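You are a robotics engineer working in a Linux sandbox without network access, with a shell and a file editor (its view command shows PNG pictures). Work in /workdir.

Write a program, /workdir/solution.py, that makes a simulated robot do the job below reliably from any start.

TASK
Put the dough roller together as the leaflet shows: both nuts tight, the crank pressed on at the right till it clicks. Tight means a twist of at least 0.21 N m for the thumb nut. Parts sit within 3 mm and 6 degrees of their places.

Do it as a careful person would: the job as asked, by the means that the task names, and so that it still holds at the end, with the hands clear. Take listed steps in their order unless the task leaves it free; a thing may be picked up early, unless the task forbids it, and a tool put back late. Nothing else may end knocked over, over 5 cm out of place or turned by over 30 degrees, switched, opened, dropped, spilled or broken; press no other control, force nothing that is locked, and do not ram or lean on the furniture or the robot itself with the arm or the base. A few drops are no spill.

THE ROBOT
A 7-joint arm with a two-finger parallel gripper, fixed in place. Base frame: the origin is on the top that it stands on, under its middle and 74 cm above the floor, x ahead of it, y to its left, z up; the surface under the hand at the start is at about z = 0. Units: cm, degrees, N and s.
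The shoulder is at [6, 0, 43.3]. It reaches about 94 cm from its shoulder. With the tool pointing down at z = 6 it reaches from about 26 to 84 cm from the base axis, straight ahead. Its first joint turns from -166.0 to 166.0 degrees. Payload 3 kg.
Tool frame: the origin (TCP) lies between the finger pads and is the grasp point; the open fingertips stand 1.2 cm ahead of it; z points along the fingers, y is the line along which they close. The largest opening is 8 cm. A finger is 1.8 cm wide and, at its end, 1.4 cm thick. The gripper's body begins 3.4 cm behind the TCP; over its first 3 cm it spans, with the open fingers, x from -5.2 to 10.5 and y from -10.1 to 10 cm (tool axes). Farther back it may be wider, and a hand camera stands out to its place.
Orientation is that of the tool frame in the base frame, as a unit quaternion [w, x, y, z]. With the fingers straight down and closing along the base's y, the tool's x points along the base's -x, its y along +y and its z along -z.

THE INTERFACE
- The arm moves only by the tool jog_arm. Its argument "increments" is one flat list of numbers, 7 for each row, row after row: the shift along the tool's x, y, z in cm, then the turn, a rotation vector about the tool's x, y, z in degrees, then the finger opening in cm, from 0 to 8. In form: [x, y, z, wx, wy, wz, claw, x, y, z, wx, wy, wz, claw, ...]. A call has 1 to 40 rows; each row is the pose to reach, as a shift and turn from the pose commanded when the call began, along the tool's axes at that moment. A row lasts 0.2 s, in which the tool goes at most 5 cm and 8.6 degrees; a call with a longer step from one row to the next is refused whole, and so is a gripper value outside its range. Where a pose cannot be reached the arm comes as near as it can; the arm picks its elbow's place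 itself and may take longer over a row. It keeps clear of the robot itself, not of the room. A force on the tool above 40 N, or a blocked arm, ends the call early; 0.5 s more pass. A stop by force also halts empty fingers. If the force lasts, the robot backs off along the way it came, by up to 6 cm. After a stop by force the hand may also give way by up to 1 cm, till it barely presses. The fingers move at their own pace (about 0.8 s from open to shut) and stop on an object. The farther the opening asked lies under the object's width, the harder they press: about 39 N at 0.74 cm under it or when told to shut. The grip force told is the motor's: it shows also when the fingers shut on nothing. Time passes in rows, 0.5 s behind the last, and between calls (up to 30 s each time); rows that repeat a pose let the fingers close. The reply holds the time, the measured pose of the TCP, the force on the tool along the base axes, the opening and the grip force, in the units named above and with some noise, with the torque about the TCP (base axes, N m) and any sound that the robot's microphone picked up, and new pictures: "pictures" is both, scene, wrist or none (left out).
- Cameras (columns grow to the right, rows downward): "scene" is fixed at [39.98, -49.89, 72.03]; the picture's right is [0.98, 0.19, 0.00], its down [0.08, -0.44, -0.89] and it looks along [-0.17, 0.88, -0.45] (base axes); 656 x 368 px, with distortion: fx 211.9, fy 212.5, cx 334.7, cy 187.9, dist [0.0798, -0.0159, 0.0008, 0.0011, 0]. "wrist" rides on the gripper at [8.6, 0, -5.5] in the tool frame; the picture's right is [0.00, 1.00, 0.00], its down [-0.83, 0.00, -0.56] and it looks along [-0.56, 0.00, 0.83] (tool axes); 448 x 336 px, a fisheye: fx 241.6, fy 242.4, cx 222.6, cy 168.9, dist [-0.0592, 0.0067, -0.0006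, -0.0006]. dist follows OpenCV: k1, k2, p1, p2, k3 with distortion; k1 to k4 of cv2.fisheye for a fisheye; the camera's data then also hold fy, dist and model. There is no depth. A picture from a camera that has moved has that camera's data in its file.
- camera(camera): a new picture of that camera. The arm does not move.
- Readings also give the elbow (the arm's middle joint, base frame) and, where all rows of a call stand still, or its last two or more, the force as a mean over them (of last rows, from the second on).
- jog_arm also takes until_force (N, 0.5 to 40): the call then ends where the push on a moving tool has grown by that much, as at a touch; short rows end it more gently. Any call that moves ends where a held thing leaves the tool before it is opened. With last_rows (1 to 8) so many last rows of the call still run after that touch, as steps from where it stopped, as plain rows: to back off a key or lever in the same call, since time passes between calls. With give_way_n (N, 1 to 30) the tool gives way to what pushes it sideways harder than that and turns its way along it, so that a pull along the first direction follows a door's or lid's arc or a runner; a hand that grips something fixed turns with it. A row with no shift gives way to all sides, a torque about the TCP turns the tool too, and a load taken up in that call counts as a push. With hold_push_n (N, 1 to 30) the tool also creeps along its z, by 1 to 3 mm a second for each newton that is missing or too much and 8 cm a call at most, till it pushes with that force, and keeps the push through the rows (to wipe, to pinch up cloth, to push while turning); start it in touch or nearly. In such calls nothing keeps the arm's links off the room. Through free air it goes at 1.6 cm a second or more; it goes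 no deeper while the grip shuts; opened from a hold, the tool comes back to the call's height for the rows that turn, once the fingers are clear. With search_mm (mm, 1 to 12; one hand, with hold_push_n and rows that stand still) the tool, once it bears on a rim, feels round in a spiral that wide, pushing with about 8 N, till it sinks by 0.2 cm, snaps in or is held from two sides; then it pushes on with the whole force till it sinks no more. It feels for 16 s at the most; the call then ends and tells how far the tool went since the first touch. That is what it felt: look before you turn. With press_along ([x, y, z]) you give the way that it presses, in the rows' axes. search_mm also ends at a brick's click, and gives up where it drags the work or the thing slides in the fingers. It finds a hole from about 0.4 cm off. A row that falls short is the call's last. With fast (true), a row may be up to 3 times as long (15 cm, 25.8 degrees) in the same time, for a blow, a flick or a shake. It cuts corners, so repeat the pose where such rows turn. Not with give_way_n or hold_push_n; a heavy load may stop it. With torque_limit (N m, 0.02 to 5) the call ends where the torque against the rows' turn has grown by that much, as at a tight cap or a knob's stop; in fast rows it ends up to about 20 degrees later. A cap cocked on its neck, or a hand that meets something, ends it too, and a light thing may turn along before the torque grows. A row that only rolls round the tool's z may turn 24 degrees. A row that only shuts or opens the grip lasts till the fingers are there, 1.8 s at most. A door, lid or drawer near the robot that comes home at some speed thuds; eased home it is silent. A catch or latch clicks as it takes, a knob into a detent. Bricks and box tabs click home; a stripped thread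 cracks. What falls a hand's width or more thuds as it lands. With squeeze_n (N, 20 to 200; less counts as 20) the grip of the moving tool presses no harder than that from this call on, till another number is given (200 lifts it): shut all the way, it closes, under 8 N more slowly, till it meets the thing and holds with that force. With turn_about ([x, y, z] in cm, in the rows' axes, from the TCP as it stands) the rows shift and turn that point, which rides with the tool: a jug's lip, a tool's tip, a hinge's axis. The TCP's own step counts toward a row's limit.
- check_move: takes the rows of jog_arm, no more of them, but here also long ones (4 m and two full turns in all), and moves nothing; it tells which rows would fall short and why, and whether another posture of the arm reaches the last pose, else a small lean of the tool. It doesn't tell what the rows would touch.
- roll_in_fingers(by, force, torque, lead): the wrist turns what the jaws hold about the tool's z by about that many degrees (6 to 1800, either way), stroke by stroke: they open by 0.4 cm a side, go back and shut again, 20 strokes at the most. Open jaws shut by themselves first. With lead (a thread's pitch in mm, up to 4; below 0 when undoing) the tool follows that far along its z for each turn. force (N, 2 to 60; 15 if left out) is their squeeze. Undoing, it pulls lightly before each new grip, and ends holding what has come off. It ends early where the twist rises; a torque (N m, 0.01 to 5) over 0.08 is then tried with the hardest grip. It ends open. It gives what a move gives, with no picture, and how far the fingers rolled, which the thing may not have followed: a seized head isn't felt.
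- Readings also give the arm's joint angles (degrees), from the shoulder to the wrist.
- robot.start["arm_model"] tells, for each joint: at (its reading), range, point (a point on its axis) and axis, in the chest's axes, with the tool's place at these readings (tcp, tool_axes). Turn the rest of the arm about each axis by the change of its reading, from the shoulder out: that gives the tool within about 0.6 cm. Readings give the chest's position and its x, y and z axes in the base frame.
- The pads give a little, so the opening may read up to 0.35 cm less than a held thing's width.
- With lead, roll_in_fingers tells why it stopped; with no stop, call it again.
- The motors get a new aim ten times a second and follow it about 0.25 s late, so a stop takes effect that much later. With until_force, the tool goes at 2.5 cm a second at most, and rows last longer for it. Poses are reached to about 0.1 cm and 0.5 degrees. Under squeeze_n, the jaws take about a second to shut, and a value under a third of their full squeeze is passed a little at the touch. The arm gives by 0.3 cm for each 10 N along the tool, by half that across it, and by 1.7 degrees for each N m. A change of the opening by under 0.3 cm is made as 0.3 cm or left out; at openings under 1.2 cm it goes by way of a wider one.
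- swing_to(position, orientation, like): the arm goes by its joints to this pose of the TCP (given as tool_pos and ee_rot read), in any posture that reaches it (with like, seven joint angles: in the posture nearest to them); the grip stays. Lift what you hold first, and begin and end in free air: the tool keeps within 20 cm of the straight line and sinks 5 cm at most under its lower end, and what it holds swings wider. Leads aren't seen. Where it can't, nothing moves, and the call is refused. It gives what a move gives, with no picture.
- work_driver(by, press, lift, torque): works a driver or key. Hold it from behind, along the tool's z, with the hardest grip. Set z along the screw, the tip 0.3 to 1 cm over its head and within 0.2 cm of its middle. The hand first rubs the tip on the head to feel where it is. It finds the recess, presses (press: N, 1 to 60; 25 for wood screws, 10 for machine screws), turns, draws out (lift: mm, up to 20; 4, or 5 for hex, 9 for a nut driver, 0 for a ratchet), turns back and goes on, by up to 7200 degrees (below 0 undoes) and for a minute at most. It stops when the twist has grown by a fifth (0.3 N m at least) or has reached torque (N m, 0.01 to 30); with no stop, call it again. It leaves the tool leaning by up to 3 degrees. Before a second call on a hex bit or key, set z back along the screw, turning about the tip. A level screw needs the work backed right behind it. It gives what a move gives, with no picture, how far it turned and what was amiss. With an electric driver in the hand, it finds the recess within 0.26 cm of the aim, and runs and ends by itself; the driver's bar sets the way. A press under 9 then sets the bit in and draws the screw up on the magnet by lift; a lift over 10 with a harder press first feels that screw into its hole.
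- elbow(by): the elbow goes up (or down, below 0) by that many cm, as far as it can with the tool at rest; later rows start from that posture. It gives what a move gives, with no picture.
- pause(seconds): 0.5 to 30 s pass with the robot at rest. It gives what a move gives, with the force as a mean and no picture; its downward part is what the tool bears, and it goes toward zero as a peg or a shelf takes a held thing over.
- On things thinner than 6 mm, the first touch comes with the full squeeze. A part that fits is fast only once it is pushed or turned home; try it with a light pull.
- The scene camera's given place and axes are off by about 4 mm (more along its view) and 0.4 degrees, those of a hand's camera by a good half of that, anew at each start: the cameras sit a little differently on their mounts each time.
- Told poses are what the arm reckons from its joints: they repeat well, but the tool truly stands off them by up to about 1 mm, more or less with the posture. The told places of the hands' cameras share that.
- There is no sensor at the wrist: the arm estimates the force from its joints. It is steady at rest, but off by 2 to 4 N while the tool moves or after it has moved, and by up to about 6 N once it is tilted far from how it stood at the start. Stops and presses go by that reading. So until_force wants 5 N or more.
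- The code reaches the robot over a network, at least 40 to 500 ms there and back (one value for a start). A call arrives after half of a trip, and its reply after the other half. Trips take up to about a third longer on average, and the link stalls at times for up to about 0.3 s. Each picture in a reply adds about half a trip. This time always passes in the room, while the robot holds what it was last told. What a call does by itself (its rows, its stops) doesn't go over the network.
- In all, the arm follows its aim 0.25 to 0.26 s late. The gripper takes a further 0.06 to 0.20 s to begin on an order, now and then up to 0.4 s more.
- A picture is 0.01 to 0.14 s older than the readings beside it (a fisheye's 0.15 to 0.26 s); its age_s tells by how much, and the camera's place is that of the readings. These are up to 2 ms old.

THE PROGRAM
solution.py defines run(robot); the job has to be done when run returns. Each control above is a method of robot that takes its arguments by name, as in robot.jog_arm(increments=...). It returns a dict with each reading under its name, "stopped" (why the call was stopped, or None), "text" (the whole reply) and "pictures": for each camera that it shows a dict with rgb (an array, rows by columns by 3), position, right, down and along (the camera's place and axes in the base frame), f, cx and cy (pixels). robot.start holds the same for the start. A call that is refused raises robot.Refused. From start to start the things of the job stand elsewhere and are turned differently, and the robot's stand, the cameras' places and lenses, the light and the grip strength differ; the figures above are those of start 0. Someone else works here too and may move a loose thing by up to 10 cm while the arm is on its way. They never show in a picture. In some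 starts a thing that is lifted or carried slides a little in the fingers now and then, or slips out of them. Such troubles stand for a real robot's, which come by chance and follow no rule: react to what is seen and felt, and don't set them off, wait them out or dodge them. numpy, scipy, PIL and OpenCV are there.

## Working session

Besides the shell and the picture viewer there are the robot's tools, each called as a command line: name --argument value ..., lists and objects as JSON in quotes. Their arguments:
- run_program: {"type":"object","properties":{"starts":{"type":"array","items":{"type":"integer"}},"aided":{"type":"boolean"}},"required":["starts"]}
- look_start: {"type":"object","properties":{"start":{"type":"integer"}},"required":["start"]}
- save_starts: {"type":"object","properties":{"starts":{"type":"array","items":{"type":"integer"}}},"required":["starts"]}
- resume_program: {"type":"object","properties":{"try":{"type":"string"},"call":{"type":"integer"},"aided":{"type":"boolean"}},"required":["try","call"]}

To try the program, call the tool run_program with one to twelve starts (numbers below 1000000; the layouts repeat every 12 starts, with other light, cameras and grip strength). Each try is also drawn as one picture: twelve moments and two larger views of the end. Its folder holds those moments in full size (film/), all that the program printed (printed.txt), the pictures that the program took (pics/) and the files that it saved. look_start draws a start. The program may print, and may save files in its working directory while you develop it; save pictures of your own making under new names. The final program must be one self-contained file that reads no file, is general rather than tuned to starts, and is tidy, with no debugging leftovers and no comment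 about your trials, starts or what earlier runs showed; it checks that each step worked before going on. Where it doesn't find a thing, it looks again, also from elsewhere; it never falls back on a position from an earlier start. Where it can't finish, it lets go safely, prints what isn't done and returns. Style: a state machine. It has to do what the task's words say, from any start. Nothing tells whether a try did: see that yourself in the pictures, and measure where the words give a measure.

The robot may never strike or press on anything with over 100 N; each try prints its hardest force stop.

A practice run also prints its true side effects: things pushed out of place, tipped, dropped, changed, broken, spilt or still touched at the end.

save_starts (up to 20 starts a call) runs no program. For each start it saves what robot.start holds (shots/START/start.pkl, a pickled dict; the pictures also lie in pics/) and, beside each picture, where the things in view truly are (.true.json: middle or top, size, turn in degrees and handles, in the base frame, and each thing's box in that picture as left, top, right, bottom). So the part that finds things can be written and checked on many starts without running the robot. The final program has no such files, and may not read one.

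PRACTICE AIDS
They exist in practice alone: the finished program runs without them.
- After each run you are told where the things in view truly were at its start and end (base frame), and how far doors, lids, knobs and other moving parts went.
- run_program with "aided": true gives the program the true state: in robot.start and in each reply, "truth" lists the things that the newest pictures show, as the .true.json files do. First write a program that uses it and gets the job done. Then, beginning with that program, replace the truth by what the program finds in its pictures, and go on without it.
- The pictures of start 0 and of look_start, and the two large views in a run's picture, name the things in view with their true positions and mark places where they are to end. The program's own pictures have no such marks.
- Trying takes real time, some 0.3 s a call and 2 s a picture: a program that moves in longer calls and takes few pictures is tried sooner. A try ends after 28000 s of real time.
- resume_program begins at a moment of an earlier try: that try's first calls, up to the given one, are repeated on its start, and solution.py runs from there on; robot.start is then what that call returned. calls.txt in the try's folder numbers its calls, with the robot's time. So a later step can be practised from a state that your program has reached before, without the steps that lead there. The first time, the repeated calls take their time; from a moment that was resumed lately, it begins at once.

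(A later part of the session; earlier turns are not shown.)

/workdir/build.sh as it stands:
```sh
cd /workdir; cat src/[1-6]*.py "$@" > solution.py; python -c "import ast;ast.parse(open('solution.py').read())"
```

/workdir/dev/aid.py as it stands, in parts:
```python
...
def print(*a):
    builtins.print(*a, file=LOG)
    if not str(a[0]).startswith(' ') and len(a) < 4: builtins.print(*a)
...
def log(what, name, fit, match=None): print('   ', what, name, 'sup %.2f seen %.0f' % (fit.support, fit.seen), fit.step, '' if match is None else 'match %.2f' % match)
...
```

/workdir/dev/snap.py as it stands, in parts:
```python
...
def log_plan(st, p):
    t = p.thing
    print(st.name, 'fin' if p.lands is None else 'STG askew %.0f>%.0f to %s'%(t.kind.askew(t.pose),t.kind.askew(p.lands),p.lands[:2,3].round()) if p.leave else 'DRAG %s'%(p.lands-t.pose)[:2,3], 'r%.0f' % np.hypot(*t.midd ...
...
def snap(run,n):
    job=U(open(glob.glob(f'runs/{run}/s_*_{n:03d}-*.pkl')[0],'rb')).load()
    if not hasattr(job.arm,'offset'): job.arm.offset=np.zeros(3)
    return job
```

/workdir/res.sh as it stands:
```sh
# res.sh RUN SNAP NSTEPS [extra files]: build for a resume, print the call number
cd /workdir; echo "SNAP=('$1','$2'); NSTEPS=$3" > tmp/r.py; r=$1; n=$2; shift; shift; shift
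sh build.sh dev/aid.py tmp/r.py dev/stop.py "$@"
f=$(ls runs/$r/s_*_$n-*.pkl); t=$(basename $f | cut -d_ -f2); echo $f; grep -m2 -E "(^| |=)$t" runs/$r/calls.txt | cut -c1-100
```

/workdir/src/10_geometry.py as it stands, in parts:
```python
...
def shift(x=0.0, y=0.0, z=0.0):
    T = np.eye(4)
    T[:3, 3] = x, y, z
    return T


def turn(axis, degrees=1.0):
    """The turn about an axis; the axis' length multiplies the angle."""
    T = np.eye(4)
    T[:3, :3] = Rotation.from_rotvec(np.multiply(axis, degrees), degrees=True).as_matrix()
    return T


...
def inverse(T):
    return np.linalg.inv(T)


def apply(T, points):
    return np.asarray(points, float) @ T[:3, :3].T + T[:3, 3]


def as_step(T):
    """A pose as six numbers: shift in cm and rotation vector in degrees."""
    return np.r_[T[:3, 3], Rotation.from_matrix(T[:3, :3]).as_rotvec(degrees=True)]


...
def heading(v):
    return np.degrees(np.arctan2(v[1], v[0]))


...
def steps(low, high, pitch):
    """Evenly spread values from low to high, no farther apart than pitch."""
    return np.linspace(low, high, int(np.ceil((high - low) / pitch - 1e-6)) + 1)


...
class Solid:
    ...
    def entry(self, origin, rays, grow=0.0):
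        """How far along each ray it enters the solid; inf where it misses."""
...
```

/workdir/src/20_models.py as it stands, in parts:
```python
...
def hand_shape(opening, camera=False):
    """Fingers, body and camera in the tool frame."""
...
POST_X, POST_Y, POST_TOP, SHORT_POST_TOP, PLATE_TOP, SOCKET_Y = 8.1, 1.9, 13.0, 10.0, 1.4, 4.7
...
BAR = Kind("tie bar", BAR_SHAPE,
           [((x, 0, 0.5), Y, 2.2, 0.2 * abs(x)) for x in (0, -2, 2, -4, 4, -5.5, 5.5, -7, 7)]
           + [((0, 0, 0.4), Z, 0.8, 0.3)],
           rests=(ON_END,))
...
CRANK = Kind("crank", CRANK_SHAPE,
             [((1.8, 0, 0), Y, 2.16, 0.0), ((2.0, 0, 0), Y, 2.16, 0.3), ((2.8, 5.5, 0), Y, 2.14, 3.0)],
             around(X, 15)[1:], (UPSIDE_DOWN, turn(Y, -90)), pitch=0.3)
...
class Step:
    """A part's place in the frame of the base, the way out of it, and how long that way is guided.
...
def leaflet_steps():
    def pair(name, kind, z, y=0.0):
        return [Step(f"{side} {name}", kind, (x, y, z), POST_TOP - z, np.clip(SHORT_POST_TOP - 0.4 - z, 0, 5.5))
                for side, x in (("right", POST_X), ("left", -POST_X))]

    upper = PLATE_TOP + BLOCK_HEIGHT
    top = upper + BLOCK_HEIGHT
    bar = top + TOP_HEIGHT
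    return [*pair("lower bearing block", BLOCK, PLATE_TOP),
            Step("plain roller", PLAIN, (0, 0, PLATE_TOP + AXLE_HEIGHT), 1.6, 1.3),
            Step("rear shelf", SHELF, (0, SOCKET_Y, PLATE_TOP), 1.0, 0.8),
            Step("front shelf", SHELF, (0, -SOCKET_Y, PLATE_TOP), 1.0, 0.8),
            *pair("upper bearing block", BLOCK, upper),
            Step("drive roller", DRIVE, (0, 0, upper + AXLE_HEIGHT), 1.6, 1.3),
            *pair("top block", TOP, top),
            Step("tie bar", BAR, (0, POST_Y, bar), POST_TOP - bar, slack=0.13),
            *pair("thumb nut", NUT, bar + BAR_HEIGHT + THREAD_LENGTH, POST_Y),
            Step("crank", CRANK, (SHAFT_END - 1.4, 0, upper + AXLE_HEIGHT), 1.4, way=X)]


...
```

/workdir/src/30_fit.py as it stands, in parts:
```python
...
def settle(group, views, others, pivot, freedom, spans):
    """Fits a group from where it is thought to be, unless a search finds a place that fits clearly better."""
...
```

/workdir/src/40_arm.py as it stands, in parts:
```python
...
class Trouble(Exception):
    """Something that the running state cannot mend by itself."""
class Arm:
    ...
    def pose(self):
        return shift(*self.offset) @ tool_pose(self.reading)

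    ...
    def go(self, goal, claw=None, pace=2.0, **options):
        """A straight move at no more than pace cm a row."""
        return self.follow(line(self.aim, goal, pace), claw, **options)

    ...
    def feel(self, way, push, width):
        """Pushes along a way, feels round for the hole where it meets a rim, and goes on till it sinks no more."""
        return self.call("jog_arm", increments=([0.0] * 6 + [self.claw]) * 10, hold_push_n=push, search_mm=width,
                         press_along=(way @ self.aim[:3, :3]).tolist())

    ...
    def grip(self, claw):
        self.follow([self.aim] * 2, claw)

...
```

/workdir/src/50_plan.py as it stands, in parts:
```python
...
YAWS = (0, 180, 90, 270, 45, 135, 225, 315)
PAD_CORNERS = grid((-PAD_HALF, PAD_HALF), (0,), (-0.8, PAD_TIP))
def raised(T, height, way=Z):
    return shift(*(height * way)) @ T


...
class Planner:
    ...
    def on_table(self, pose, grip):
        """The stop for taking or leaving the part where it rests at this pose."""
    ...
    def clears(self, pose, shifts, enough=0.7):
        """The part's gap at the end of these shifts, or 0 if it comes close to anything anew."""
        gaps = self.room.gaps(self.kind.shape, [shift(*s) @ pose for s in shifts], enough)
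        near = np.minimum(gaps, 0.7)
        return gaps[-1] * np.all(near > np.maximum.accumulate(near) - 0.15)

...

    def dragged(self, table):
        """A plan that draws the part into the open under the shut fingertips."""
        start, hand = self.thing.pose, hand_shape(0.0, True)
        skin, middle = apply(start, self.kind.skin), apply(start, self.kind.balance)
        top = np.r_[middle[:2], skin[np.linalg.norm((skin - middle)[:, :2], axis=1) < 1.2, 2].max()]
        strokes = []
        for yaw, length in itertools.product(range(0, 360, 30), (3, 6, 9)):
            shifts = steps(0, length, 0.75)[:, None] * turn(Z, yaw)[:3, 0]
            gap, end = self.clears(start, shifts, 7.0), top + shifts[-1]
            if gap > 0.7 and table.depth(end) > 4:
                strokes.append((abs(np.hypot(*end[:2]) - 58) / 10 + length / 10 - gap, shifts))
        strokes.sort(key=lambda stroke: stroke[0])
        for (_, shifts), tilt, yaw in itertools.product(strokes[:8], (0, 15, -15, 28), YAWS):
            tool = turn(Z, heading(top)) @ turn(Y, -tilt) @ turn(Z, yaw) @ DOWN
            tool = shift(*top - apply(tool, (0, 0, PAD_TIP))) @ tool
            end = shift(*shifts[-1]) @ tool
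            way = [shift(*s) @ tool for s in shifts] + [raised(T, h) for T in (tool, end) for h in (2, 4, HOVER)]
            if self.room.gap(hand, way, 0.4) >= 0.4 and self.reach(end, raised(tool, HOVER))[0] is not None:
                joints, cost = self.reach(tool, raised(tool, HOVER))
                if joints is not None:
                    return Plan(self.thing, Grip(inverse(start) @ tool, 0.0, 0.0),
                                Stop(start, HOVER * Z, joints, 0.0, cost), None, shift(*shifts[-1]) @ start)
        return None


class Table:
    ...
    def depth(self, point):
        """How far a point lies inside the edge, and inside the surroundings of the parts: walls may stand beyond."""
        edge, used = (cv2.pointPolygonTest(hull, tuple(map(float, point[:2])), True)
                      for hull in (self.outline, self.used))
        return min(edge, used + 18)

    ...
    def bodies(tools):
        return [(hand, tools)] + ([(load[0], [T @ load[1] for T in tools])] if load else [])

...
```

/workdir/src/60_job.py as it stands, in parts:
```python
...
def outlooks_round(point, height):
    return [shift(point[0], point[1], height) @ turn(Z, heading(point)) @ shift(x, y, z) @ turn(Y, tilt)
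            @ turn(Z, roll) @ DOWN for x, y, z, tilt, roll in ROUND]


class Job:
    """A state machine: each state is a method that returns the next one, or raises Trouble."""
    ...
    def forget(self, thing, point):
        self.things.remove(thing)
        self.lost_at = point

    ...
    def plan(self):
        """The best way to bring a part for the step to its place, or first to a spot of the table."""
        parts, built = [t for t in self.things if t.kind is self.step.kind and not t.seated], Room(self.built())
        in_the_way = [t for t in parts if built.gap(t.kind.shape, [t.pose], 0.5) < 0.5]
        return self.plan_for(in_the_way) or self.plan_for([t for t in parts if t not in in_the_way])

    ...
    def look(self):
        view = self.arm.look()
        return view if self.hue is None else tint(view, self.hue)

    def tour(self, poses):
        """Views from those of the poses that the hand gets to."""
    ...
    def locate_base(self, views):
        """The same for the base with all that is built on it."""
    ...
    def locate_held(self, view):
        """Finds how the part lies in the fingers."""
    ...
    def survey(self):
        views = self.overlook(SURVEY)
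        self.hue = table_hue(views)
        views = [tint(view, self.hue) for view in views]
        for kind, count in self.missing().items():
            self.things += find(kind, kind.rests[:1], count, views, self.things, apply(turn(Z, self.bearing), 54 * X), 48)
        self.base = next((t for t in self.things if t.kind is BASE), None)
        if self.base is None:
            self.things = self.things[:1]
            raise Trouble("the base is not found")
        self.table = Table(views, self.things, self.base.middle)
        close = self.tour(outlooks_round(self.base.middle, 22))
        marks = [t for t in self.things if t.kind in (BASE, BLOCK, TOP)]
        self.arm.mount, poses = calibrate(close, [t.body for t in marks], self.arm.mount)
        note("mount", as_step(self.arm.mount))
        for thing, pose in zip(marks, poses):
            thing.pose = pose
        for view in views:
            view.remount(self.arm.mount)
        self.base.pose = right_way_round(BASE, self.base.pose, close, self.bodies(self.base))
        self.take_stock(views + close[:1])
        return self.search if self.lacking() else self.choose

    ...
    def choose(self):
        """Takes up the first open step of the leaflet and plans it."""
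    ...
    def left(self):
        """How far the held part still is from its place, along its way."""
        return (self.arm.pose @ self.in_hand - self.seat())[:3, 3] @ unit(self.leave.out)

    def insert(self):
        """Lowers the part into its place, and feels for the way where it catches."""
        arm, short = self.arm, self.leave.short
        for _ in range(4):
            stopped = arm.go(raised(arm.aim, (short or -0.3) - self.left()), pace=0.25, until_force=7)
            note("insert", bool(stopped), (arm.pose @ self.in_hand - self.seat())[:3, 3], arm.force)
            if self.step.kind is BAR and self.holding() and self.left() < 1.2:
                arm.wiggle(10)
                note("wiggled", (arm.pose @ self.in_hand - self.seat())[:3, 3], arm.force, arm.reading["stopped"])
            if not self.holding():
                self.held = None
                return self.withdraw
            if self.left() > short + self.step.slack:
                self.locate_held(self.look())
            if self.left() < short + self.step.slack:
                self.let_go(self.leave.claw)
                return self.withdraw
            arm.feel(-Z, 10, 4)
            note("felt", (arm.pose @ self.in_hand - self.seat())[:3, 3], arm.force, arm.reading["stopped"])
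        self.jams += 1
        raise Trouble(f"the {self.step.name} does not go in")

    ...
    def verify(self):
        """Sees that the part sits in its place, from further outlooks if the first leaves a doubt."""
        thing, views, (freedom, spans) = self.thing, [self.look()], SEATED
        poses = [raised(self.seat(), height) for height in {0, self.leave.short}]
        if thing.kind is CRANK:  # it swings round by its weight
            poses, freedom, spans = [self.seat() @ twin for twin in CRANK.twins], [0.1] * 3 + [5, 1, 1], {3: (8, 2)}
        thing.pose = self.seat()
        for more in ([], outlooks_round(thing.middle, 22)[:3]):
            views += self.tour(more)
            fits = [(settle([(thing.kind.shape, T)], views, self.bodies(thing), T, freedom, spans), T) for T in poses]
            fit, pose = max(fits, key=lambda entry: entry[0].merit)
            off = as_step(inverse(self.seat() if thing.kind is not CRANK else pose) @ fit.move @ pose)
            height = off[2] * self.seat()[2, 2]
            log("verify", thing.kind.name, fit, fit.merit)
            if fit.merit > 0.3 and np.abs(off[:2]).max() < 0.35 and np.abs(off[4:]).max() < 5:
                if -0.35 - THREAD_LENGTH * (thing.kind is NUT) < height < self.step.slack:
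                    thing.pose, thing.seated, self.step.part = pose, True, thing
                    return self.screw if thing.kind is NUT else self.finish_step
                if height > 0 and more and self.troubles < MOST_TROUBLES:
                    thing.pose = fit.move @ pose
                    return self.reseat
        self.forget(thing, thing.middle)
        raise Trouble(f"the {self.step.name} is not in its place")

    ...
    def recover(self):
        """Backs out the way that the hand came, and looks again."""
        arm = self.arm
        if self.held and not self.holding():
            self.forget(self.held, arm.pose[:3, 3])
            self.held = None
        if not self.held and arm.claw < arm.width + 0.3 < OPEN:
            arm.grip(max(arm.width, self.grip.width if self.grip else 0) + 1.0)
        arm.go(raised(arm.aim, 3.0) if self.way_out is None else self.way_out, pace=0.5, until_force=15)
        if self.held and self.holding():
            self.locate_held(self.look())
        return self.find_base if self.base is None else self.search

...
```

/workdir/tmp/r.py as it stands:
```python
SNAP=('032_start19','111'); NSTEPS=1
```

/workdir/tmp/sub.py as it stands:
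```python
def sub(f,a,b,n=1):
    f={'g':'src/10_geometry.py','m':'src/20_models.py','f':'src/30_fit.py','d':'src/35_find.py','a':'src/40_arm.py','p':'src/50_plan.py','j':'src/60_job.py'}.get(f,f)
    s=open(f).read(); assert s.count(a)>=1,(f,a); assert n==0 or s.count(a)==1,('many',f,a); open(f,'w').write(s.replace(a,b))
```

```bash
cd /workdir && cat > tmp/q.py <<'E'
exec(open('dev/snap.py').read())
job=snap('039_start41',125)
t=job.thing; tool=t.pose@job.grip.pose
print(t.pose[:3,3], tool, job.arm.offset, job.take.out, job.take.claw, job.take.joints)
print(apply(tool,PAD_CORNERS))
E
python tmp/q.py; cat tmp/ms.py; python tmp/ms.py 1.5 2 039_start41:78 039_start41:78r; ls runs/039_start41/ | grep -v "pkl"; grep -i "nut" runs/039_start41/*.txt | grep -v "log.txt\|printed" | head
```

```text
[90.18  0.74  0.  ] [[-0.82 -0.23  0.52 90.18]
 [-0.2   0.97  0.12  0.74]
 [-0.53 -0.   -0.85  1.74]
 [ 0.    0.    0.    1.  ]] [ 0.12 -0.07 -0.06] [0. 0. 7.] 4.72 [ -2.89  76.77   5.9   56.9   10.89  15.82 -26.24]
[[90.51  0.82  2.9 ]
 [91.54  1.07  1.2 ]
 [89.02  0.46  1.95]
 [90.05  0.71  0.25]]
import glob,sys
for f in sorted(glob.glob('src/[1-5]*.py')): exec(open(f).read())
exec(open('dev/draw.py').read())
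sc=float(sys.argv[1]); n=int(sys.argv[2]); ims=[]
for a in sys.argv[3:]:
    run,k=a.split(':'); v,th,d=loadv(run if '_' in run else '032_start'+run,int(k.rstrip('rh')))
    ims.append(draw(v,[] if k.endswith('r') else [t.body for t,e in zip(th,d['things']) if e[3] or not k.endswith('h')],sc))
cv2.imwrite('tmp/a.png',tile(ims,n))
calls.txt
film
film.png
log.txt
moves.txt
pics
printed.txt
solution.py
```

View /workdir/tmp/a.png

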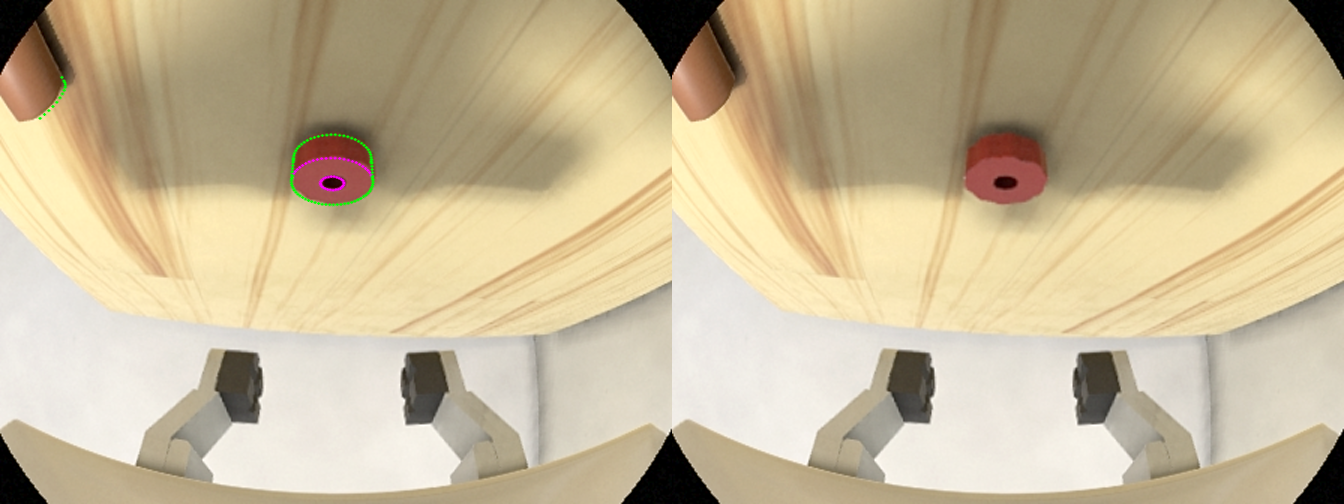

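```bash
cd /workdir && for r in runs/03[29]_start*; do grep -H -A14 "Trouble in 'grasp': the fingers did not shut\|Trouble in 'approach'" $r/log.txt | grep "Trouble\|found" | cut -c1-140 | sed 's/runs.//; s/.log.txt//; s/  */ /g'; done; grep -h "found dough shelf" runs/039_start{34,39,43}/log.txt
```

```text
032_start16:Trouble in 'grasp': the fingers did not shut on the tie bar as they should
032_start16- found tie bar 2.46 [ 63.27 -28.49 0.4 ] yaw -31 [-0. 0. 1.]
032_start22:Trouble in 'grasp': the fingers did not shut on the dough shelf as they should
032_start23:Trouble in 'approach': the dough shelf is not where it was
039_start34:Trouble in 'approach': the dough shelf is not where it was
039_start39:Trouble in 'grasp': the fingers did not shut on the dough shelf as they should
039_start41:Trouble in 'grasp': the fingers did not shut on the thumb nut as they should
039_start41- found thumb nut 2.71 [95.96 -3.18 0.8 ] yaw -17 [-0. -0. 1.]
039_start43:Trouble in 'grasp': the fingers did not shut on the dough shelf as they should
039_start44:Trouble in 'grasp': the fingers did not shut on the top block as they should
039_start44- found top block 2.27 [ 52.37 -27.03 0.8 ] yaw 152 [-0. 0. 1.]
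    found dough shelf 2.14 [ 34.5  -50.12   3.04] yaw -77 [-0.  0.  1.]
    found dough shelf 2.09 [ 20.52 -40.05   3.04] yaw 144 [-0. -0.  1.]
    found dough shelf 2.29 [ 26.18 -35.44   3.04] yaw -47 [0. 0. 1.]
    found dough shelf 2.09 [ 20.9  -42.89   3.04] yaw -49 [-0.  0.  1.]
    found dough shelf 2.04 [ 37.6  -57.49   3.04] yaw 146 [ 0. -0.  1.]
    found dough shelf 2.24 [ 44.4  -61.15   3.04] yaw -34 [-0. -0.  1.]
    found dough shelf 2.25 [ 22.66 -41.77   3.04] yaw -49 [0. 0. 1.]
    found dough shelf 2.23 [ 19.28 -36.94   3.04] yaw 129 [-0. -0.  1.]
    found dough shelf 2.16 [ 35.55 -48.46   3.04] yaw -34 [0. 0. 1.]
    found dough shelf 2.32 [ 13.1  -31.02   3.04] yaw -51 [-0.  0.  1.]
```

View /workdir/runs/039_start41/film.png

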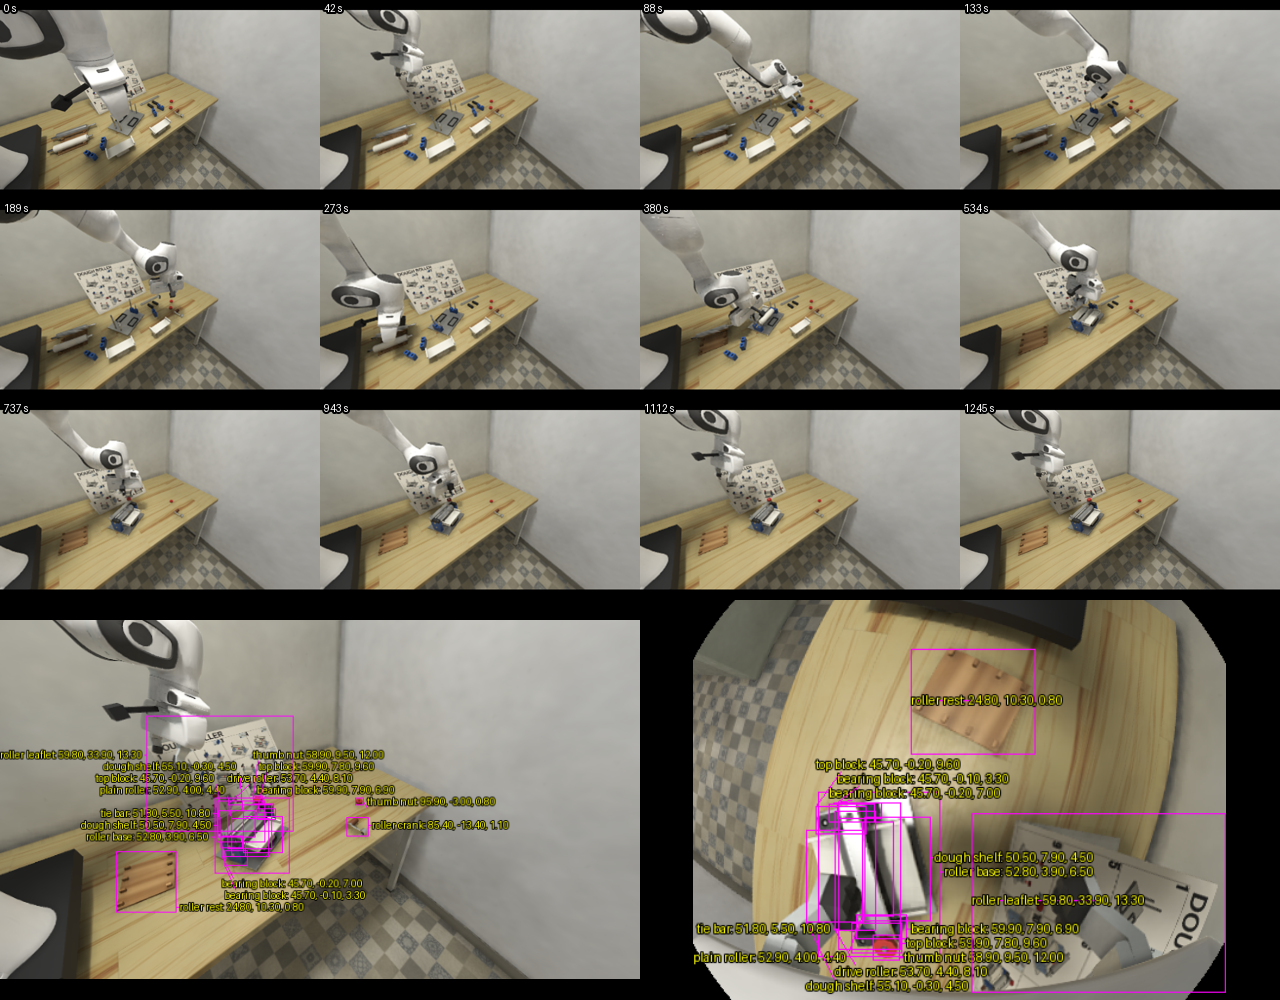

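```bash
cd /workdir && cat dev/stop.py; cat > tmp/x.py <<'E'

def pinch(self, out):
    arm, tool = self.arm, self.thing.pose @ self.grip.pose
    for h in (0.8,0.5,0.25,0.0):
        arm.go(shift(*out * h) @ tool, pace=0.4, until_force=8); self.look()
    arm.grip(0.0); self.look()
    raise Trouble('x')
Job.pinch = pinch
E
sh res.sh 039_start41 125 1 tmp/x.py
```

```text
_finish = Job.finish_step
LEFT = [NSTEPS]
def finish_step(self):
    nxt = _finish(self); LEFT[0] -= 1
    return nxt if LEFT[0] else None
Job.finish_step = finish_step
runs/039_start41/s_964.0_125-grasp.pkl
353 964.0 s jog_arm
```

```bash
cd /workdir && cat >> tmp/x.py <<'E'
def recover(self): return None
Job.recover = recover
E
sh res.sh 039_start41 125 1 tmp/x.py
```

```text
runs/039_start41/s_964.0_125-grasp.pkl
353 964.0 s jog_arm
```

resume_program --try "039_start41" --call 353

```text
start 41: the program ran to its end; ended at 979 s after 10 calls; force stops 0; side effects: none; picture: runs/040_start41/film.png
truly, at the start (base frame, cm): roller base middle [52.8, 3.6, 6.5], turned 28.0 degrees; bearing block middle [36.2, -4.3, 1.9], turned -22.0 degrees; bearing block middle [29.8, -6.9, 1.9], turned 28.0 degrees; bearing block middle [70.9, -1.9, 1.9], turned -14.0 degrees; bearing block middle [77.9, -0.2, 1.9], turned 14.0 degrees; plain roller middle [24.1, 6.2, 2.3], turned 80.0 degrees; drive roller middle [26.5, 14.1, 2.3], turned -100.0 degrees; dough shelf middle [42.3, -14.1, 3.1], turned -6.0 degrees; top block middle [73.3, 6.9, 0.8], turned 8.0 degrees; dough shelf middle [65.6, -16.1, 3.1], turned 2.0 degrees; top block middle [78.4, 7.7, 0.8], turned 13.0 degrees; tie bar middle [77.5, 13.9, 0.4], turned 3.0 degrees; thumb nut middle [90.1, 0.8, 0.8], turned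 -6.0 degrees; thumb nut middle [84.3, -4.9, 0.8], turned 3.0 degrees; roller crank middle [85.4, -13.4, 1.1], turned 102.0 degrees
truly, at the end (base frame, cm): roller base middle [52.8, 3.9, 6.5], turned 30.0 degrees; bearing block middle [59.9, 7.9, 6.9], turned -150.0 degrees; bearing block middle [45.7, -0.2, 7.0], turned 30.0 degrees; bearing block middle [45.7, -0.1, 3.3], turned -151.0 degrees; plain roller middle [52.9, 4.0, 4.4], turned 119.0 degrees; drive roller middle [53.7, 4.4, 8.1], turned 120.0 degrees; dough shelf middle [50.5, 7.9, 4.5], turned -150.0 degrees; top block middle [59.9, 7.8, 9.6], turned -151.0 degrees; dough shelf middle [55.1, -0.3, 4.5], turned 30.0 degrees; top block middle [45.7, -0.2, 9.6], turned 30.0 degrees; tie bar middle [51.8, 5.5, 10.8], turned -151.0 degrees; thumb nut middle [95.9, -3.0, 0.8], turned -11.0 degrees; thumb nut middle [58.9, 9.5, 12.0], turned -110.0 degrees; roller crank middle [85.4, -13.4, 1.1], turned 102.0 degrees; roller leaflet middle [59.8, 33.9, 13.3], turned 7.0 degrees
resuming /workdir/runs/039_start41/s_964.0_125-grasp.pkl
Trouble in 'grasp': x
```

```bash
cd /workdir && ls runs/040_start41/v*; python tmp/ms.py 0.9 3 040_start41:79r 040_start41:80r 040_start41:81r 040_start41:82r 040_start41:83r; cut -c1-150 runs/040_start41/moves.txt
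```

```text
runs/040_start41/v079.pkl
runs/040_start41/v080.pkl
runs/040_start41/v081.pkl
runs/040_start41/v082.pkl
runs/040_start41/v083.pkl
354 t=965.7 jog_arm {'until_force': 8} [90.04  0.8   7.39] F [0.3 1.  1.6] T [-0.26  0.61  0.05] w 4.45 0.0  
355 t=966.7 jog_arm {'pictures': 'wrist'} [90.04  0.79  7.4 ] F [0.3 1.  1.5] T [-0.27  0.6   0.04] w 4.45 0.1  
356 t=968.8 jog_arm {'until_force': 8} [90.04  0.86  5.31] F [1.  0.8 1.1] T [0.   0.59 0.1 ] w 4.45 0.1  
357 t=969.8 jog_arm {'pictures': 'wrist'} [90.04  0.84  5.33] F [1.  0.8 1.2] T [-0.01  0.6   0.09] w 4.45 0.0  
358 t=971.7 jog_arm {'until_force': 8} [90.05  0.88  3.5 ] F [ 0.6 -0.9 -0.3] T [0.14 0.25 0.13] w 4.45 0.0  
359 t=972.7 jog_arm {'pictures': 'wrist'} [90.06  0.86  3.53] F [ 0.4 -0.8 -0.4] T [0.13 0.23 0.12] w 4.45 0.0  
360 t=974.6 jog_arm {'until_force': 8} [90.02  0.8   1.73] F [ 0.1 -0.3  0.2] T [-0.02  0.41 -0.03] w 4.45 0.0  
361 t=975.6 jog_arm {'pictures': 'wrist'} [90.05  0.79  1.78] F [ 0.3 -0.7  0.7] T [-0.04  0.48  0.05] w 4.45 0.0  
362 t=977.5 jog_arm {} [90.05  0.79  1.77] F [ 0.2 -0.7  0.8] T [-0.04  0.47  0.05] w 0.0 27.4  
363 t=978.5 jog_arm {'pictures': 'wrist'} [90.05  0.79  1.77] F [ 0.2 -0.8  0.6] T [-0.02  0.46  0.05] w 0.0 27.5  
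```

View /workdir/tmp/a.png

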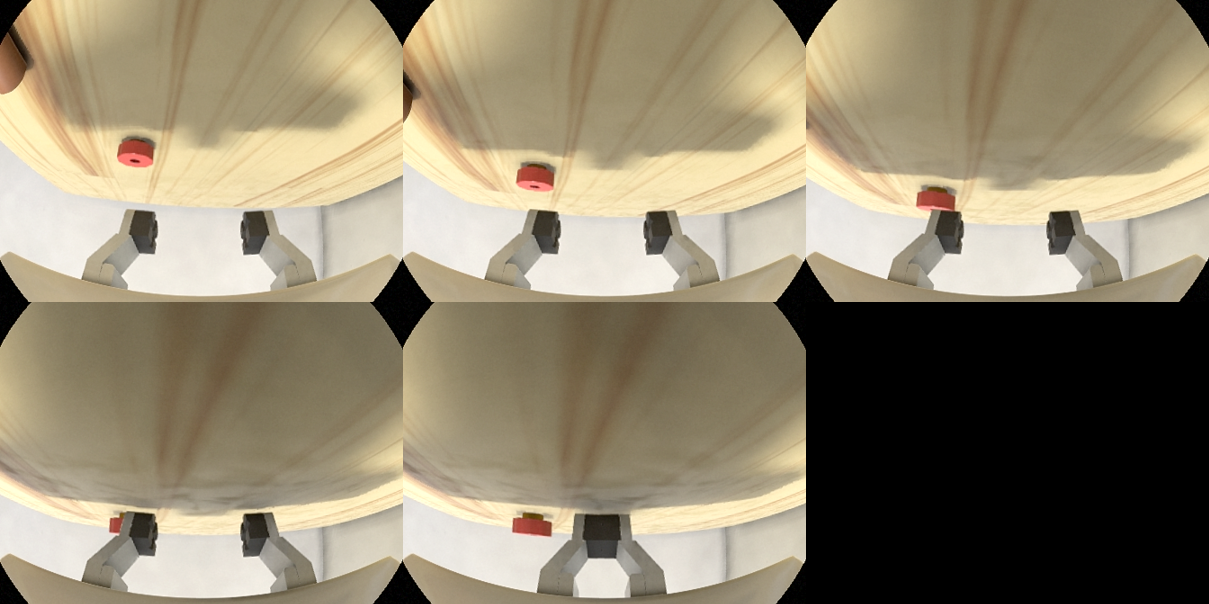

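```bash
cd /workdir && grep -n "Trouble" runs/039_start42/log.txt | head -20; awk '/Trouble in .align/{c++} c<2' runs/039_start42/log.txt | tail -32 | cut -c1-130
```

```text
193:Trouble in 'align': the base is not where it was
212:Trouble in 'align': the base is not where it was
231:Trouble in 'align': the base is not where it was
250:Trouble in 'align': the base is not where it was
269:Trouble in 'align': the base is not where it was
288:Trouble in 'align': the base is not where it was
307:Trouble in 'align': the base is not where it was
326:Trouble in 'align': the base is not where it was
    look 47 t=459
    verify top block sup 0.87 seen 75 [ 0.01  0.02  0.03 -0.15 -0.06  0.07] match 0.74
left top block fin r67 w 5.8 [-0.   0.   1.7] lean 22 cam-1 short 0.0 cost 0.8 0.7 0.5
    look 48 t=471
    locate top block sup 0.96 seen 92 [-0.1  -0.02  0.    0.    0.   -0.04] match 0.90
    width 5.74 5.8 42.8
    look 49 t=480
    held top block sup 0.77 seen 92 [ 0.03  0.04 -0.06 -0.1   0.24  0.  ] match 0.74
    moved [ 0.03  0.04 -0.06 -0.1   0.24  0.  ]
    look 50 t=488
    held top block sup 0.69 seen 61 [ 0.03  0.01 -0.02  0.08  0.09 -0.07] match 0.66
    moved [ 0.03  0.01 -0.02  0.08  0.09 -0.07]
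    base  sup 0.35 seen 145 [ 0.02 -0.12 -0.02  0.   -0.    0.06] 
Trouble in 'align': the base is not where it was
    look 51 t=490
    held top block sup 0.70 seen 61 [ 0.01  0.   -0.01  0.01  0.06 -0.04] match 0.67
    moved [ 0.01  0.   -0.01  0.01  0.06 -0.04]
    look 52 t=497
    look 53 t=501
    look 54 t=504
    look 55 t=508
    base  sup 0.69 seen 790 [-0.02 -0.06  0.03 -0.01 -0.01  0.13] 
    locate leaflet sup 0.39 seen 313 [ 0.19 -0.16  0.    0.    0.    0.15] match 0.55
    locate thumb nut sup 0.89 seen 17 [-0.01 -0.01  0.   -0.    0.    0.  ] match 0.83
    locate thumb nut sup 0.89 seen 18 [-0.01 -0.01  0.    0.    0.    0.  ] match 0.74
    locate tie bar sup 0.74 seen 130 [ 0.03 -0.01  0.    0.    0.    0.34] match 0.84
    locate crank sup 0.58 seen 186 [-0.05 -0.01  0.    0.   -0.   -0.31] match 0.69
    locate roller rest sup 0.58 seen 265 [ 0.13  0.    0.    0.    0.   -0.35] match 0.47
    look 56 t=516
    held top block sup 0.58 seen 74 [ 0.01 -0.   -0.02 -0.11 -0.29  0.03] match 0.62
    moved [ 0.01 -0.   -0.02 -0.11 -0.29  0.03]
    base  sup 0.39 seen 152 [ 0.02 -0.03 -0.    0.    0.    0.03] 
```

```bash
cd /workdir && python tmp/ms.py 1.5 2 039_start42:50 039_start42:50r; cat runs/03[29]_*/log.txt | awk '/^    base/{print $3, $5}' | sort -n | head -40 | tr '\n' ';'; grep -h -c "^    base" runs/03[29]_*/log.txt | paste -sd+ | bc
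```

```text
0.00 0;0.00 0;0.07 13;0.08 64;0.11 210;0.14 7;0.15 372;0.16 10;0.16 191;0.16 320;0.17 11;0.18 88;0.19 468;0.20 10;0.20 11;0.20 34;0.22 38;0.22 506;0.22 533;0.22 538;0.23 493;0.23 502;0.23 529;0.23 532;0.24 36;0.24 58;0.25 23;0.25 37;0.27 202;0.27 361;0.28 101;0.28 29;0.28 455;0.31 34;0.33 107;0.35 145;0.35 145;0.35 145;0.35 146;0.35 390;bash: bc: command not found
```

View /workdir/tmp/a.png

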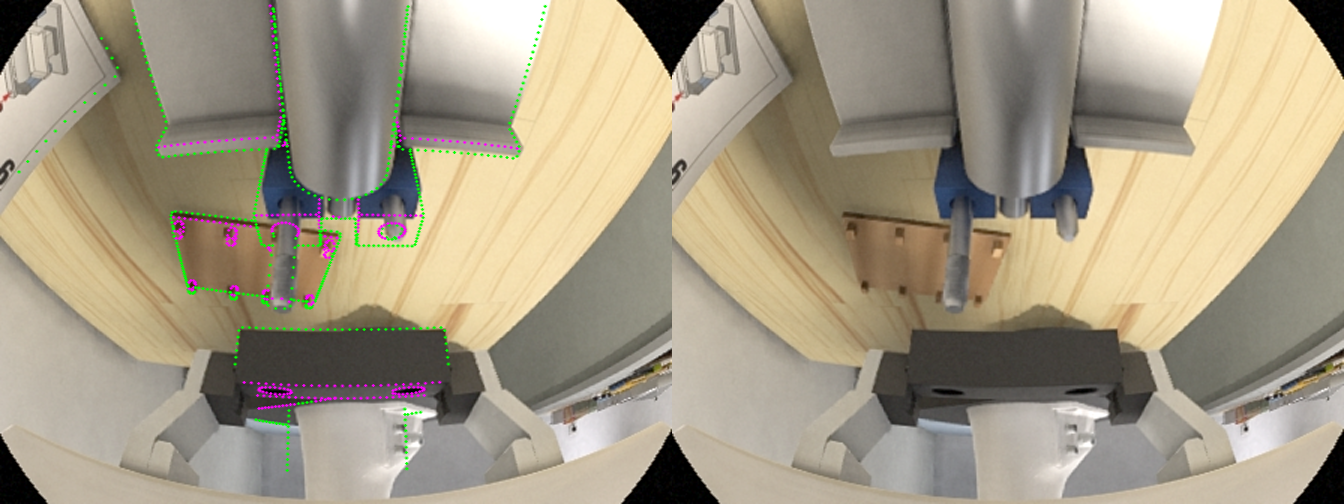

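```bash
cd /workdir && cp -r src src_039 && cat > tmp/e.py <<'E'
exec(open('tmp/sub.py').read())
s=open('src/50_plan.py').read()
a=s.index('    def dragged(self, table):'); b=s.index('            tool = turn(Z, heading(top)) @ turn(Y, -tilt)')
s=s[:a]+'''    def slides(self, pose, table):
        """The straight ways, as rows of shifts, along which the part slides clear of everything. Short ones first."""
        for length, yaw in itertools.product((3, 6, 9, 13), range(0, 360, 30)):
            shifts = steps(0, length, 0.75)[:, None] * turn(Z, yaw)[:3, 0]
            if table.depth(apply(pose, self.kind.balance) + shifts[-1]) > 4 and self.clears(pose, shifts, 1.0) > 0.7:
                yield shifts

    def helpful_slides(self, table):
        """Those slides after which the fingers get at the part, and then those after which they need one more."""
        start, grips = self.thing.pose, self.grips(self.thing.pose)

        @functools.lru_cache(None)
        def handy(x, y):
            return any(self.on_table(shift(x, y) @ start, grip) for grip in grips[::len(grips) // 20 + 1])

        slides = list(self.slides(start, table))
        yield from (shifts for shifts in slides if handy(*shifts[-1, :2]))
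        for shifts in slides[::-1]:
            ends = (shifts[-1] + then[-1] for then in self.slides(shift(*shifts[-1]) @ start, table))
            if any(handy(*3 * np.rint(end[:2] / 3)) for end in ends):
                yield shifts

    def dragged(self, table):
        """A plan that draws the part into the open under the shut fingertips."""
        start, hand = self.thing.pose, hand_shape(0.0, True)
        skin, middle = apply(start, self.kind.skin), apply(start, self.kind.balance)
        top = np.r_[middle[:2], skin[np.linalg.norm((skin - middle)[:, :2], axis=1) < 1.2, 2].max()]
        strokes = ((shifts, tilt, yaw) for shifts in itertools.islice(self.helpful_slides(table), 24)
                   for tilt in (0, 15, -15, 28) for yaw in YAWS)
        for shifts, tilt, yaw in strokes:
'''+s[b:]
open('src/50_plan.py','w').write(s)
sub('j','''                    thing.pose, thing.seated, self.step.part = pose, True, thing
''','''                    thing.pose, thing.seated, self.step.part = seat, True, thing
''')
sub('j','''        poses = [raised(self.seat(), height) for height in {0, self.leave.short}]
        if thing.kind is CRANK:  # it swings round by its weight
            poses, freedom, spans = [self.seat() @ twin for twin in CRANK.twins], [0.1] * 3 + [5, 1, 1], {3: (8, 2)}
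        thing.pose = self.seat()
        for more in ([], outlooks_round(thing.middle, 22)[:3]):
            views += self.tour(more)
            fits = [(settle([(thing.kind.shape, T)], views, self.bodies(thing), T, freedom, spans), T) for T in poses]
            fit, pose = max(fits, key=lambda entry: entry[0].merit)
            off = as_step(inverse(self.seat() if thing.kind is not CRANK else pose) @ fit.move @ pose)
            height = off[2] * self.seat()[2, 2]
''','''        guesses = [(np.eye(4), height) for height in {0, self.leave.short}]
        if thing.kind is CRANK:  # it swings round by its weight
            guesses, freedom, spans = [(twin, 0) for twin in CRANK.twins], [0.1] * 3 + [5, 1, 1], {3: (8, 2)}

        def fitted(twin, height):
            pose = raised(self.seat() @ twin, height)
            fit = settle([(thing.kind.shape, pose)], views, self.bodies(thing), pose, freedom, spans)
            return fit, fit.move @ pose, self.seat() @ twin

        thing.pose = self.seat()
        for more in ([], outlooks_round(thing.middle, 22)[:3]):
            if more:
                views += self.tour(more)
                self.locate_base(views)
            fit, pose, seat = max((fitted(*guess) for guess in guesses), key=lambda entry: entry[0].merit)
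            off, height = as_step(inverse(seat) @ pose), (pose - seat)[2, 3]
''')
sub('j','''                    thing.pose = fit.move @ pose
                    return self.reseat''','''                    thing.pose = pose
                    return self.reseat''')
sub('j','''            if self.left() > short + self.step.slack:
                self.locate_held(self.look())
''','''            if self.left() > short + self.step.slack:
                view = self.look()
                self.locate_held(view)
                self.locate_base([view])
''')
sub('j','arm.feel(-Z, 10, 4)','arm.feel(-Z, 6, 4)')
sub('j','''            self.forget(self.held, arm.pose[:3, 3])
            self.held = None
''','''            thing, self.held = self.held, None
            if self.place is not None and np.hypot(*(arm.pose @ self.in_hand - self.seat())[:2, 3]) < 1.0:
                return self.withdraw  # it may have slid home
            self.forget(thing, arm.pose[:3, 3])
''')
sub('m','''    def pair(name, kind, z, y=0.0):
        return [Step(f"{side} {name}", kind, (x, y, z), POST_TOP - z, np.clip(SHORT_POST_TOP - 0.4 - z, 0, 5.5))
                for side, x in (("right", POST_X), ("left", -POST_X))]
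''','''    def pair(name, kind, z, y=0.0, slack=0.3):
        falls = np.clip(SHORT_POST_TOP - 0.4 - z, 0, 5.5)
        return [Step(f"{side} {name}", kind, (x, y, z), POST_TOP - z, falls, slack)
                for side, x in (("right", POST_X), ("left", -POST_X))]
''')
sub('m','THREAD_LENGTH, POST_Y),','THREAD_LENGTH, POST_Y, 0.55),')
E
python tmp/e.py; cat > tmp/q.py <<'E'
exec(open('dev/snap.py').read())
fs=sorted(glob.glob('runs/039_start38/s_*-choose.pkl'),key=lambda f:float(f.split('_')[2]))
for f in fs:
    job=snap('039_start38',int(f.split('_')[3][:3])); job.step=next(s for s in job.steps if not s.done)
    if job.step.kind is BAR: break
print(f)
for k in range(5):
    t0=time.time(); p=job.plan(); print(time.time()-t0); log_plan(job.step,p)
    if p.leave: break
    p.thing.pose=p.lands; print(p.thing.middle)
E
python tmp/q.py
```

```text
runs/039_start38/s_479.2_093-choose.pkl
9.487046480178833
tie bar DRAG [-7.79  4.5 ] r87 w 0.0 [0.3  0.08 1.96] lean 15 cam+0 short None out [0. 0. 7.] cost 0.0 0.7 0.0
[ 63.43 -45.22   0.4 ]
6.055969715118408
tie bar DRAG [ 0. -3.] r78 w 0.0 [ 0. -0.  2.] lean 0 cam+0 short None out [0. 0. 7.] cost 0.0 0.0 0.0
[ 63.43 -48.22   0.4 ]
0.27285122871398926
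tie bar fin r80 w 2.2 [ 0.   -0.    1.45] lean 0 cam+0 short 0.0 out [0. 0. 7.] cost 0.5 0.5 0.1
```

```bash
cd /workdir && cat > tmp/stat.py <<'E'
import sys,glob,re,collections,numpy as np
np.set_printoptions(precision=2,suppress=True,linewidth=170)
D=collections.defaultdict(list)
for f in sorted(sum((glob.glob(f'runs/{r}_*/log.txt') for r in sys.argv[1:]),[])):
    run=f.split('/')[1].replace('start',''); look=0; step=''
    for l in open(f):
        m=re.match(r'    look (\d+)',l)
        if m: look=int(m[1])
        m=re.match(r'    (verify|held|base|nut) (.*?) ?sup ([\d.]+) seen (\d+) \[(.*?)\] ?(match (.*))?',l)
        if m:
            v=float(m[7]) if m[7] else float(m[3])
            D[m[1],m[2].strip()].append((v,f'{run}:{look}'))
for k,v in sorted(D.items()):
    v.sort(); print(k,len(v),'med %.2f'%v[len(v)//2][0],' '.join('%.2f(%s)'%x for x in v[:5]))
E
python tmp/stat.py 039; grep -H "felt\|^    press" runs/039_*/log.txt | sed 's/runs.039_start//; s/.log.txt//; s/  */ /g' | cut -c1-90 | grep -v "^39" | head -50
```

```text
('base', '') 326 med 0.73 0.35(039_42:50) 0.35(039_42:68) 0.35(039_42:74) 0.35(039_42:80) 0.36(039_42:62)
('held', 'bearing block') 115 med 0.85 0.68(039_35:36) 0.71(039_38:17) 0.71(039_39:60) 0.74(039_39:59) 0.75(039_35:32)
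('held', 'crank') 22 med 0.67 0.53(039_35:76) 0.53(039_45:77) 0.54(039_35:75) 0.56(039_43:84) 0.59(039_44:144)
('held', 'dough shelf') 50 med 0.66 0.47(039_35:25) 0.47(039_45:25) 0.51(039_45:26) 0.53(039_35:28) 0.55(039_38:25)
('held', 'drive roller') 25 med 0.58 0.36(039_38:41) 0.38(039_44:98) 0.43(039_42:41) 0.45(039_34:50) 0.47(039_37:40)
('held', 'plain roller') 32 med 0.66 0.48(039_44:66) 0.51(039_45:22) 0.57(039_43:20) 0.58(039_39:24) 0.58(039_44:69)
('held', 'thumb nut') 104 med 0.76 0.54(039_39:187) 0.56(039_39:109) 0.56(039_39:126) 0.57(039_39:108) 0.57(039_39:186)
('held', 'tie bar') 22 med 0.76 0.57(039_35:55) 0.57(039_45:58) 0.65(039_34:64) 0.65(039_44:123) 0.70(039_39:76)
('held', 'top block') 70 med 0.77 0.48(039_44:118) 0.54(039_44:119) 0.61(039_41:63) 0.61(039_42:57) 0.62(039_42:56)
('nut', '') 76 med 0.87 0.74(039_35:65) 0.75(039_44:141) 0.78(039_34:73) 0.78(039_40:65) 0.78(039_44:132)
('verify', 'bearing block') 48 med 0.73 0.59(039_35:34) 0.59(039_45:41) 0.63(039_45:36) 0.64(039_35:39) 0.65(039_36:43)
('verify', 'crank') 9 med 0.76 0.31(039_35:77) 0.43(039_40:78) 0.69(039_45:79) 0.70(039_44:150) 0.76(039_34:86)
('verify', 'dough shelf') 24 med 0.68 0.56(039_38:26) 0.56(039_38:30) 0.56(039_45:27) 0.64(039_41:41) 0.64(039_42:27)
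('verify', 'drive roller') 12 med 0.71 0.63(039_41:57) 0.63(039_45:45) 0.64(039_38:43) 0.65(039_35:43) 0.65(039_44:101)
('verify', 'plain roller') 12 med 0.70 0.55(039_45:23) 0.58(039_38:22) 0.61(039_35:22) 0.66(039_40:23) 0.66(039_44:71)
('verify', 'thumb nut') 21 med 0.80 0.57(039_39:85) 0.74(039_45:63) 0.76(039_40:70) 0.76(039_45:71) 0.77(039_35:61)
('verify', 'tie bar') 11 med 0.79 0.71(039_44:124) 0.73(039_42:104) 0.75(039_43:64) 0.77(039_35:56) 0.78(039_41:69)
('verify', 'top block') 24 med 0.70 0.52(039_38:51) 0.57(039_35:52) 0.59(039_45:55) 0.60(039_39:69) 0.64(039_44:105)
34: felt [-0.11 0.08 -0.02] [0. 0.8 1.4] stopped in row 10: it sank and bears again, or is
34: felt [-0.03 0.12 0.17] [0.1 0.8 1.4] stopped in row 10: it sank and bears again, or is
34: press [-0. -0.06 0.05] [1.2 1.5 1.9]
35: felt [0.03 0.24 1.73] [0.8 0. 0. ] stopped in row 10: the force on the tool passed its
35: felt [ 0.18 0.03 -0.05] [-0.1 0.1 -0.1] stopped in row 10: it sank and bears again, or
35: felt [-0.08 0.07 0.07] [-1. 0.5 1.6] stopped in row 10: it sank and bears again, or is
35: press [ 0.09 -0. -0.02] [ 0.6 0.7 -1.7]
36: felt [0.14 0.06 0.03] [ 2.8 -1.1 2.3] stopped in row 10: it sank and bears again, or i
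36: felt [ 0.01 -0.09 0.1 ] [ 3.4 -0.6 1.8] stopped in row 10: it sank and bears again, or
36: press [ 0.04 -0.04 -0. ] [ 4.2 -1.4 0.2]
37: felt [0.04 0.06 0.05] [ 0.5 -1.5 0.6] stopped in row 10: it sank and bears again, or i
37: press [ 0.06 -0.11 -0.06] [-1.1 -2.4 -3.3]
38: felt [-0.08 0.23 1.61] [ 0.1 -0.9 0.9] stopped in row 10: the force on the tool passed
40: felt [-0.02 -0.03 1.86] [ 0.3 -1.5 1.1] None
40: felt [-0.04 -0.03 0.88] [-0.8 0.4 3.5] stopped in row 10: it sank and bears again, or 
40: felt [0.01 0.01 1.86] [ 0.4 -0.5 -1.7] stopped in row 10: it sank and bears again, or 
40: felt [-0.16 -0.09 0.08] [-0.4 -0.4 0.6] stopped in row 10: it sank and bears again, or
40: press [ 0. -0.04 -0.02] [ 1.6 -1.5 1.3]
41: felt [0.08 0.05 1.89] [0.5 2.5 1.8] None
42: felt [ 0.04 -0.02 1.87] [ 0.3 -1.4 1.6] None
42: felt [-0.01 -0.12 0.15] [0.1 1.1 1.8] stopped in row 10: it sank and bears again, or i
42: felt [-0.12 -0.05 0.02] [0.7 3.6 9.4] None
42: press [ 0.03 -0.12 -0.03] [ 1.2 -0.2 -0.3]
43: felt [-0.01 0.08 0.06] [-0.6 -0.3 0.8] stopped in row 10: it sank and bears again, or 
43: felt [-0.14 -0.02 0.08] [ 0.5 -1.2 0.4] stopped in row 10: it sank and bears again, or
43: press [ 0.06 -0.02 0.02] [-0.4 -4.5 0.6]
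44: felt [-0.13 -0.04 0.01] [0.5 1.7 0. ] stopped in row 10: it sank and bears again, or i
44: felt [-0.08 0.14 0.1 ] [ 0.2 1.5 -0.1] stopped in row 10: it sank and bears again, or 
44: felt [-0.16 -0.15 0.05] [ 0.4 0.1 -1. ] stopped in row 10: it sank and bears again, or
44: press [ 0.02 -0.07 -0.02] [ 1.1 -0.6 -2.2]
45: felt [ 0.17 -0. 2.6 ] [ 1.3 -0.4 3.3] stopped in row 10: the force on the tool passed 
45: felt [0.03 0.14 0.04] [ 0.5 -3.2 4.9] None
45: felt [-0.04 0.22 1.66] [-0.3 -0.8 3.2] stopped in row 10: the force on the tool passed
45: felt [0.01 0.16 0.02] [ 1.5 -1. 4.7] stopped in row 10: it sank and bears again, or is
45: felt [ 0.01 0.21 -0.01] [1.1 0.1 4.1] stopped in row 10: it sank and bears again, or i
45: press [-0. 0.15 -0.08] [-0.3 -0.5 0.5]
```

```bash
cd /workdir && python tmp/ms.py 1.2 2 039_start35:77 039_start35:77r 039_start40:78 039_start40:78r; tail -8 runs/039_start35/log.txt | cut -c1-140
```

```text
    moved [-0.01 -0.   -0.02  0.2   0.03 -0.04]
    base  sup 0.80 seen 259 [-0.   -0.04  0.15  0.01  0.01 -0.08] 
    heard snap
    press [ 0.09 -0.   -0.02] [ 0.6  0.7 -1.7]
    look 77 t=1104
    verify crank sup 0.36 seen 31 [ 0.   -0.    0.   -5.79  0.09 -0.04] match 0.31
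    look 78 t=1111
The dough roller is put together: both nuts are tight and the crank has clicked on.
```

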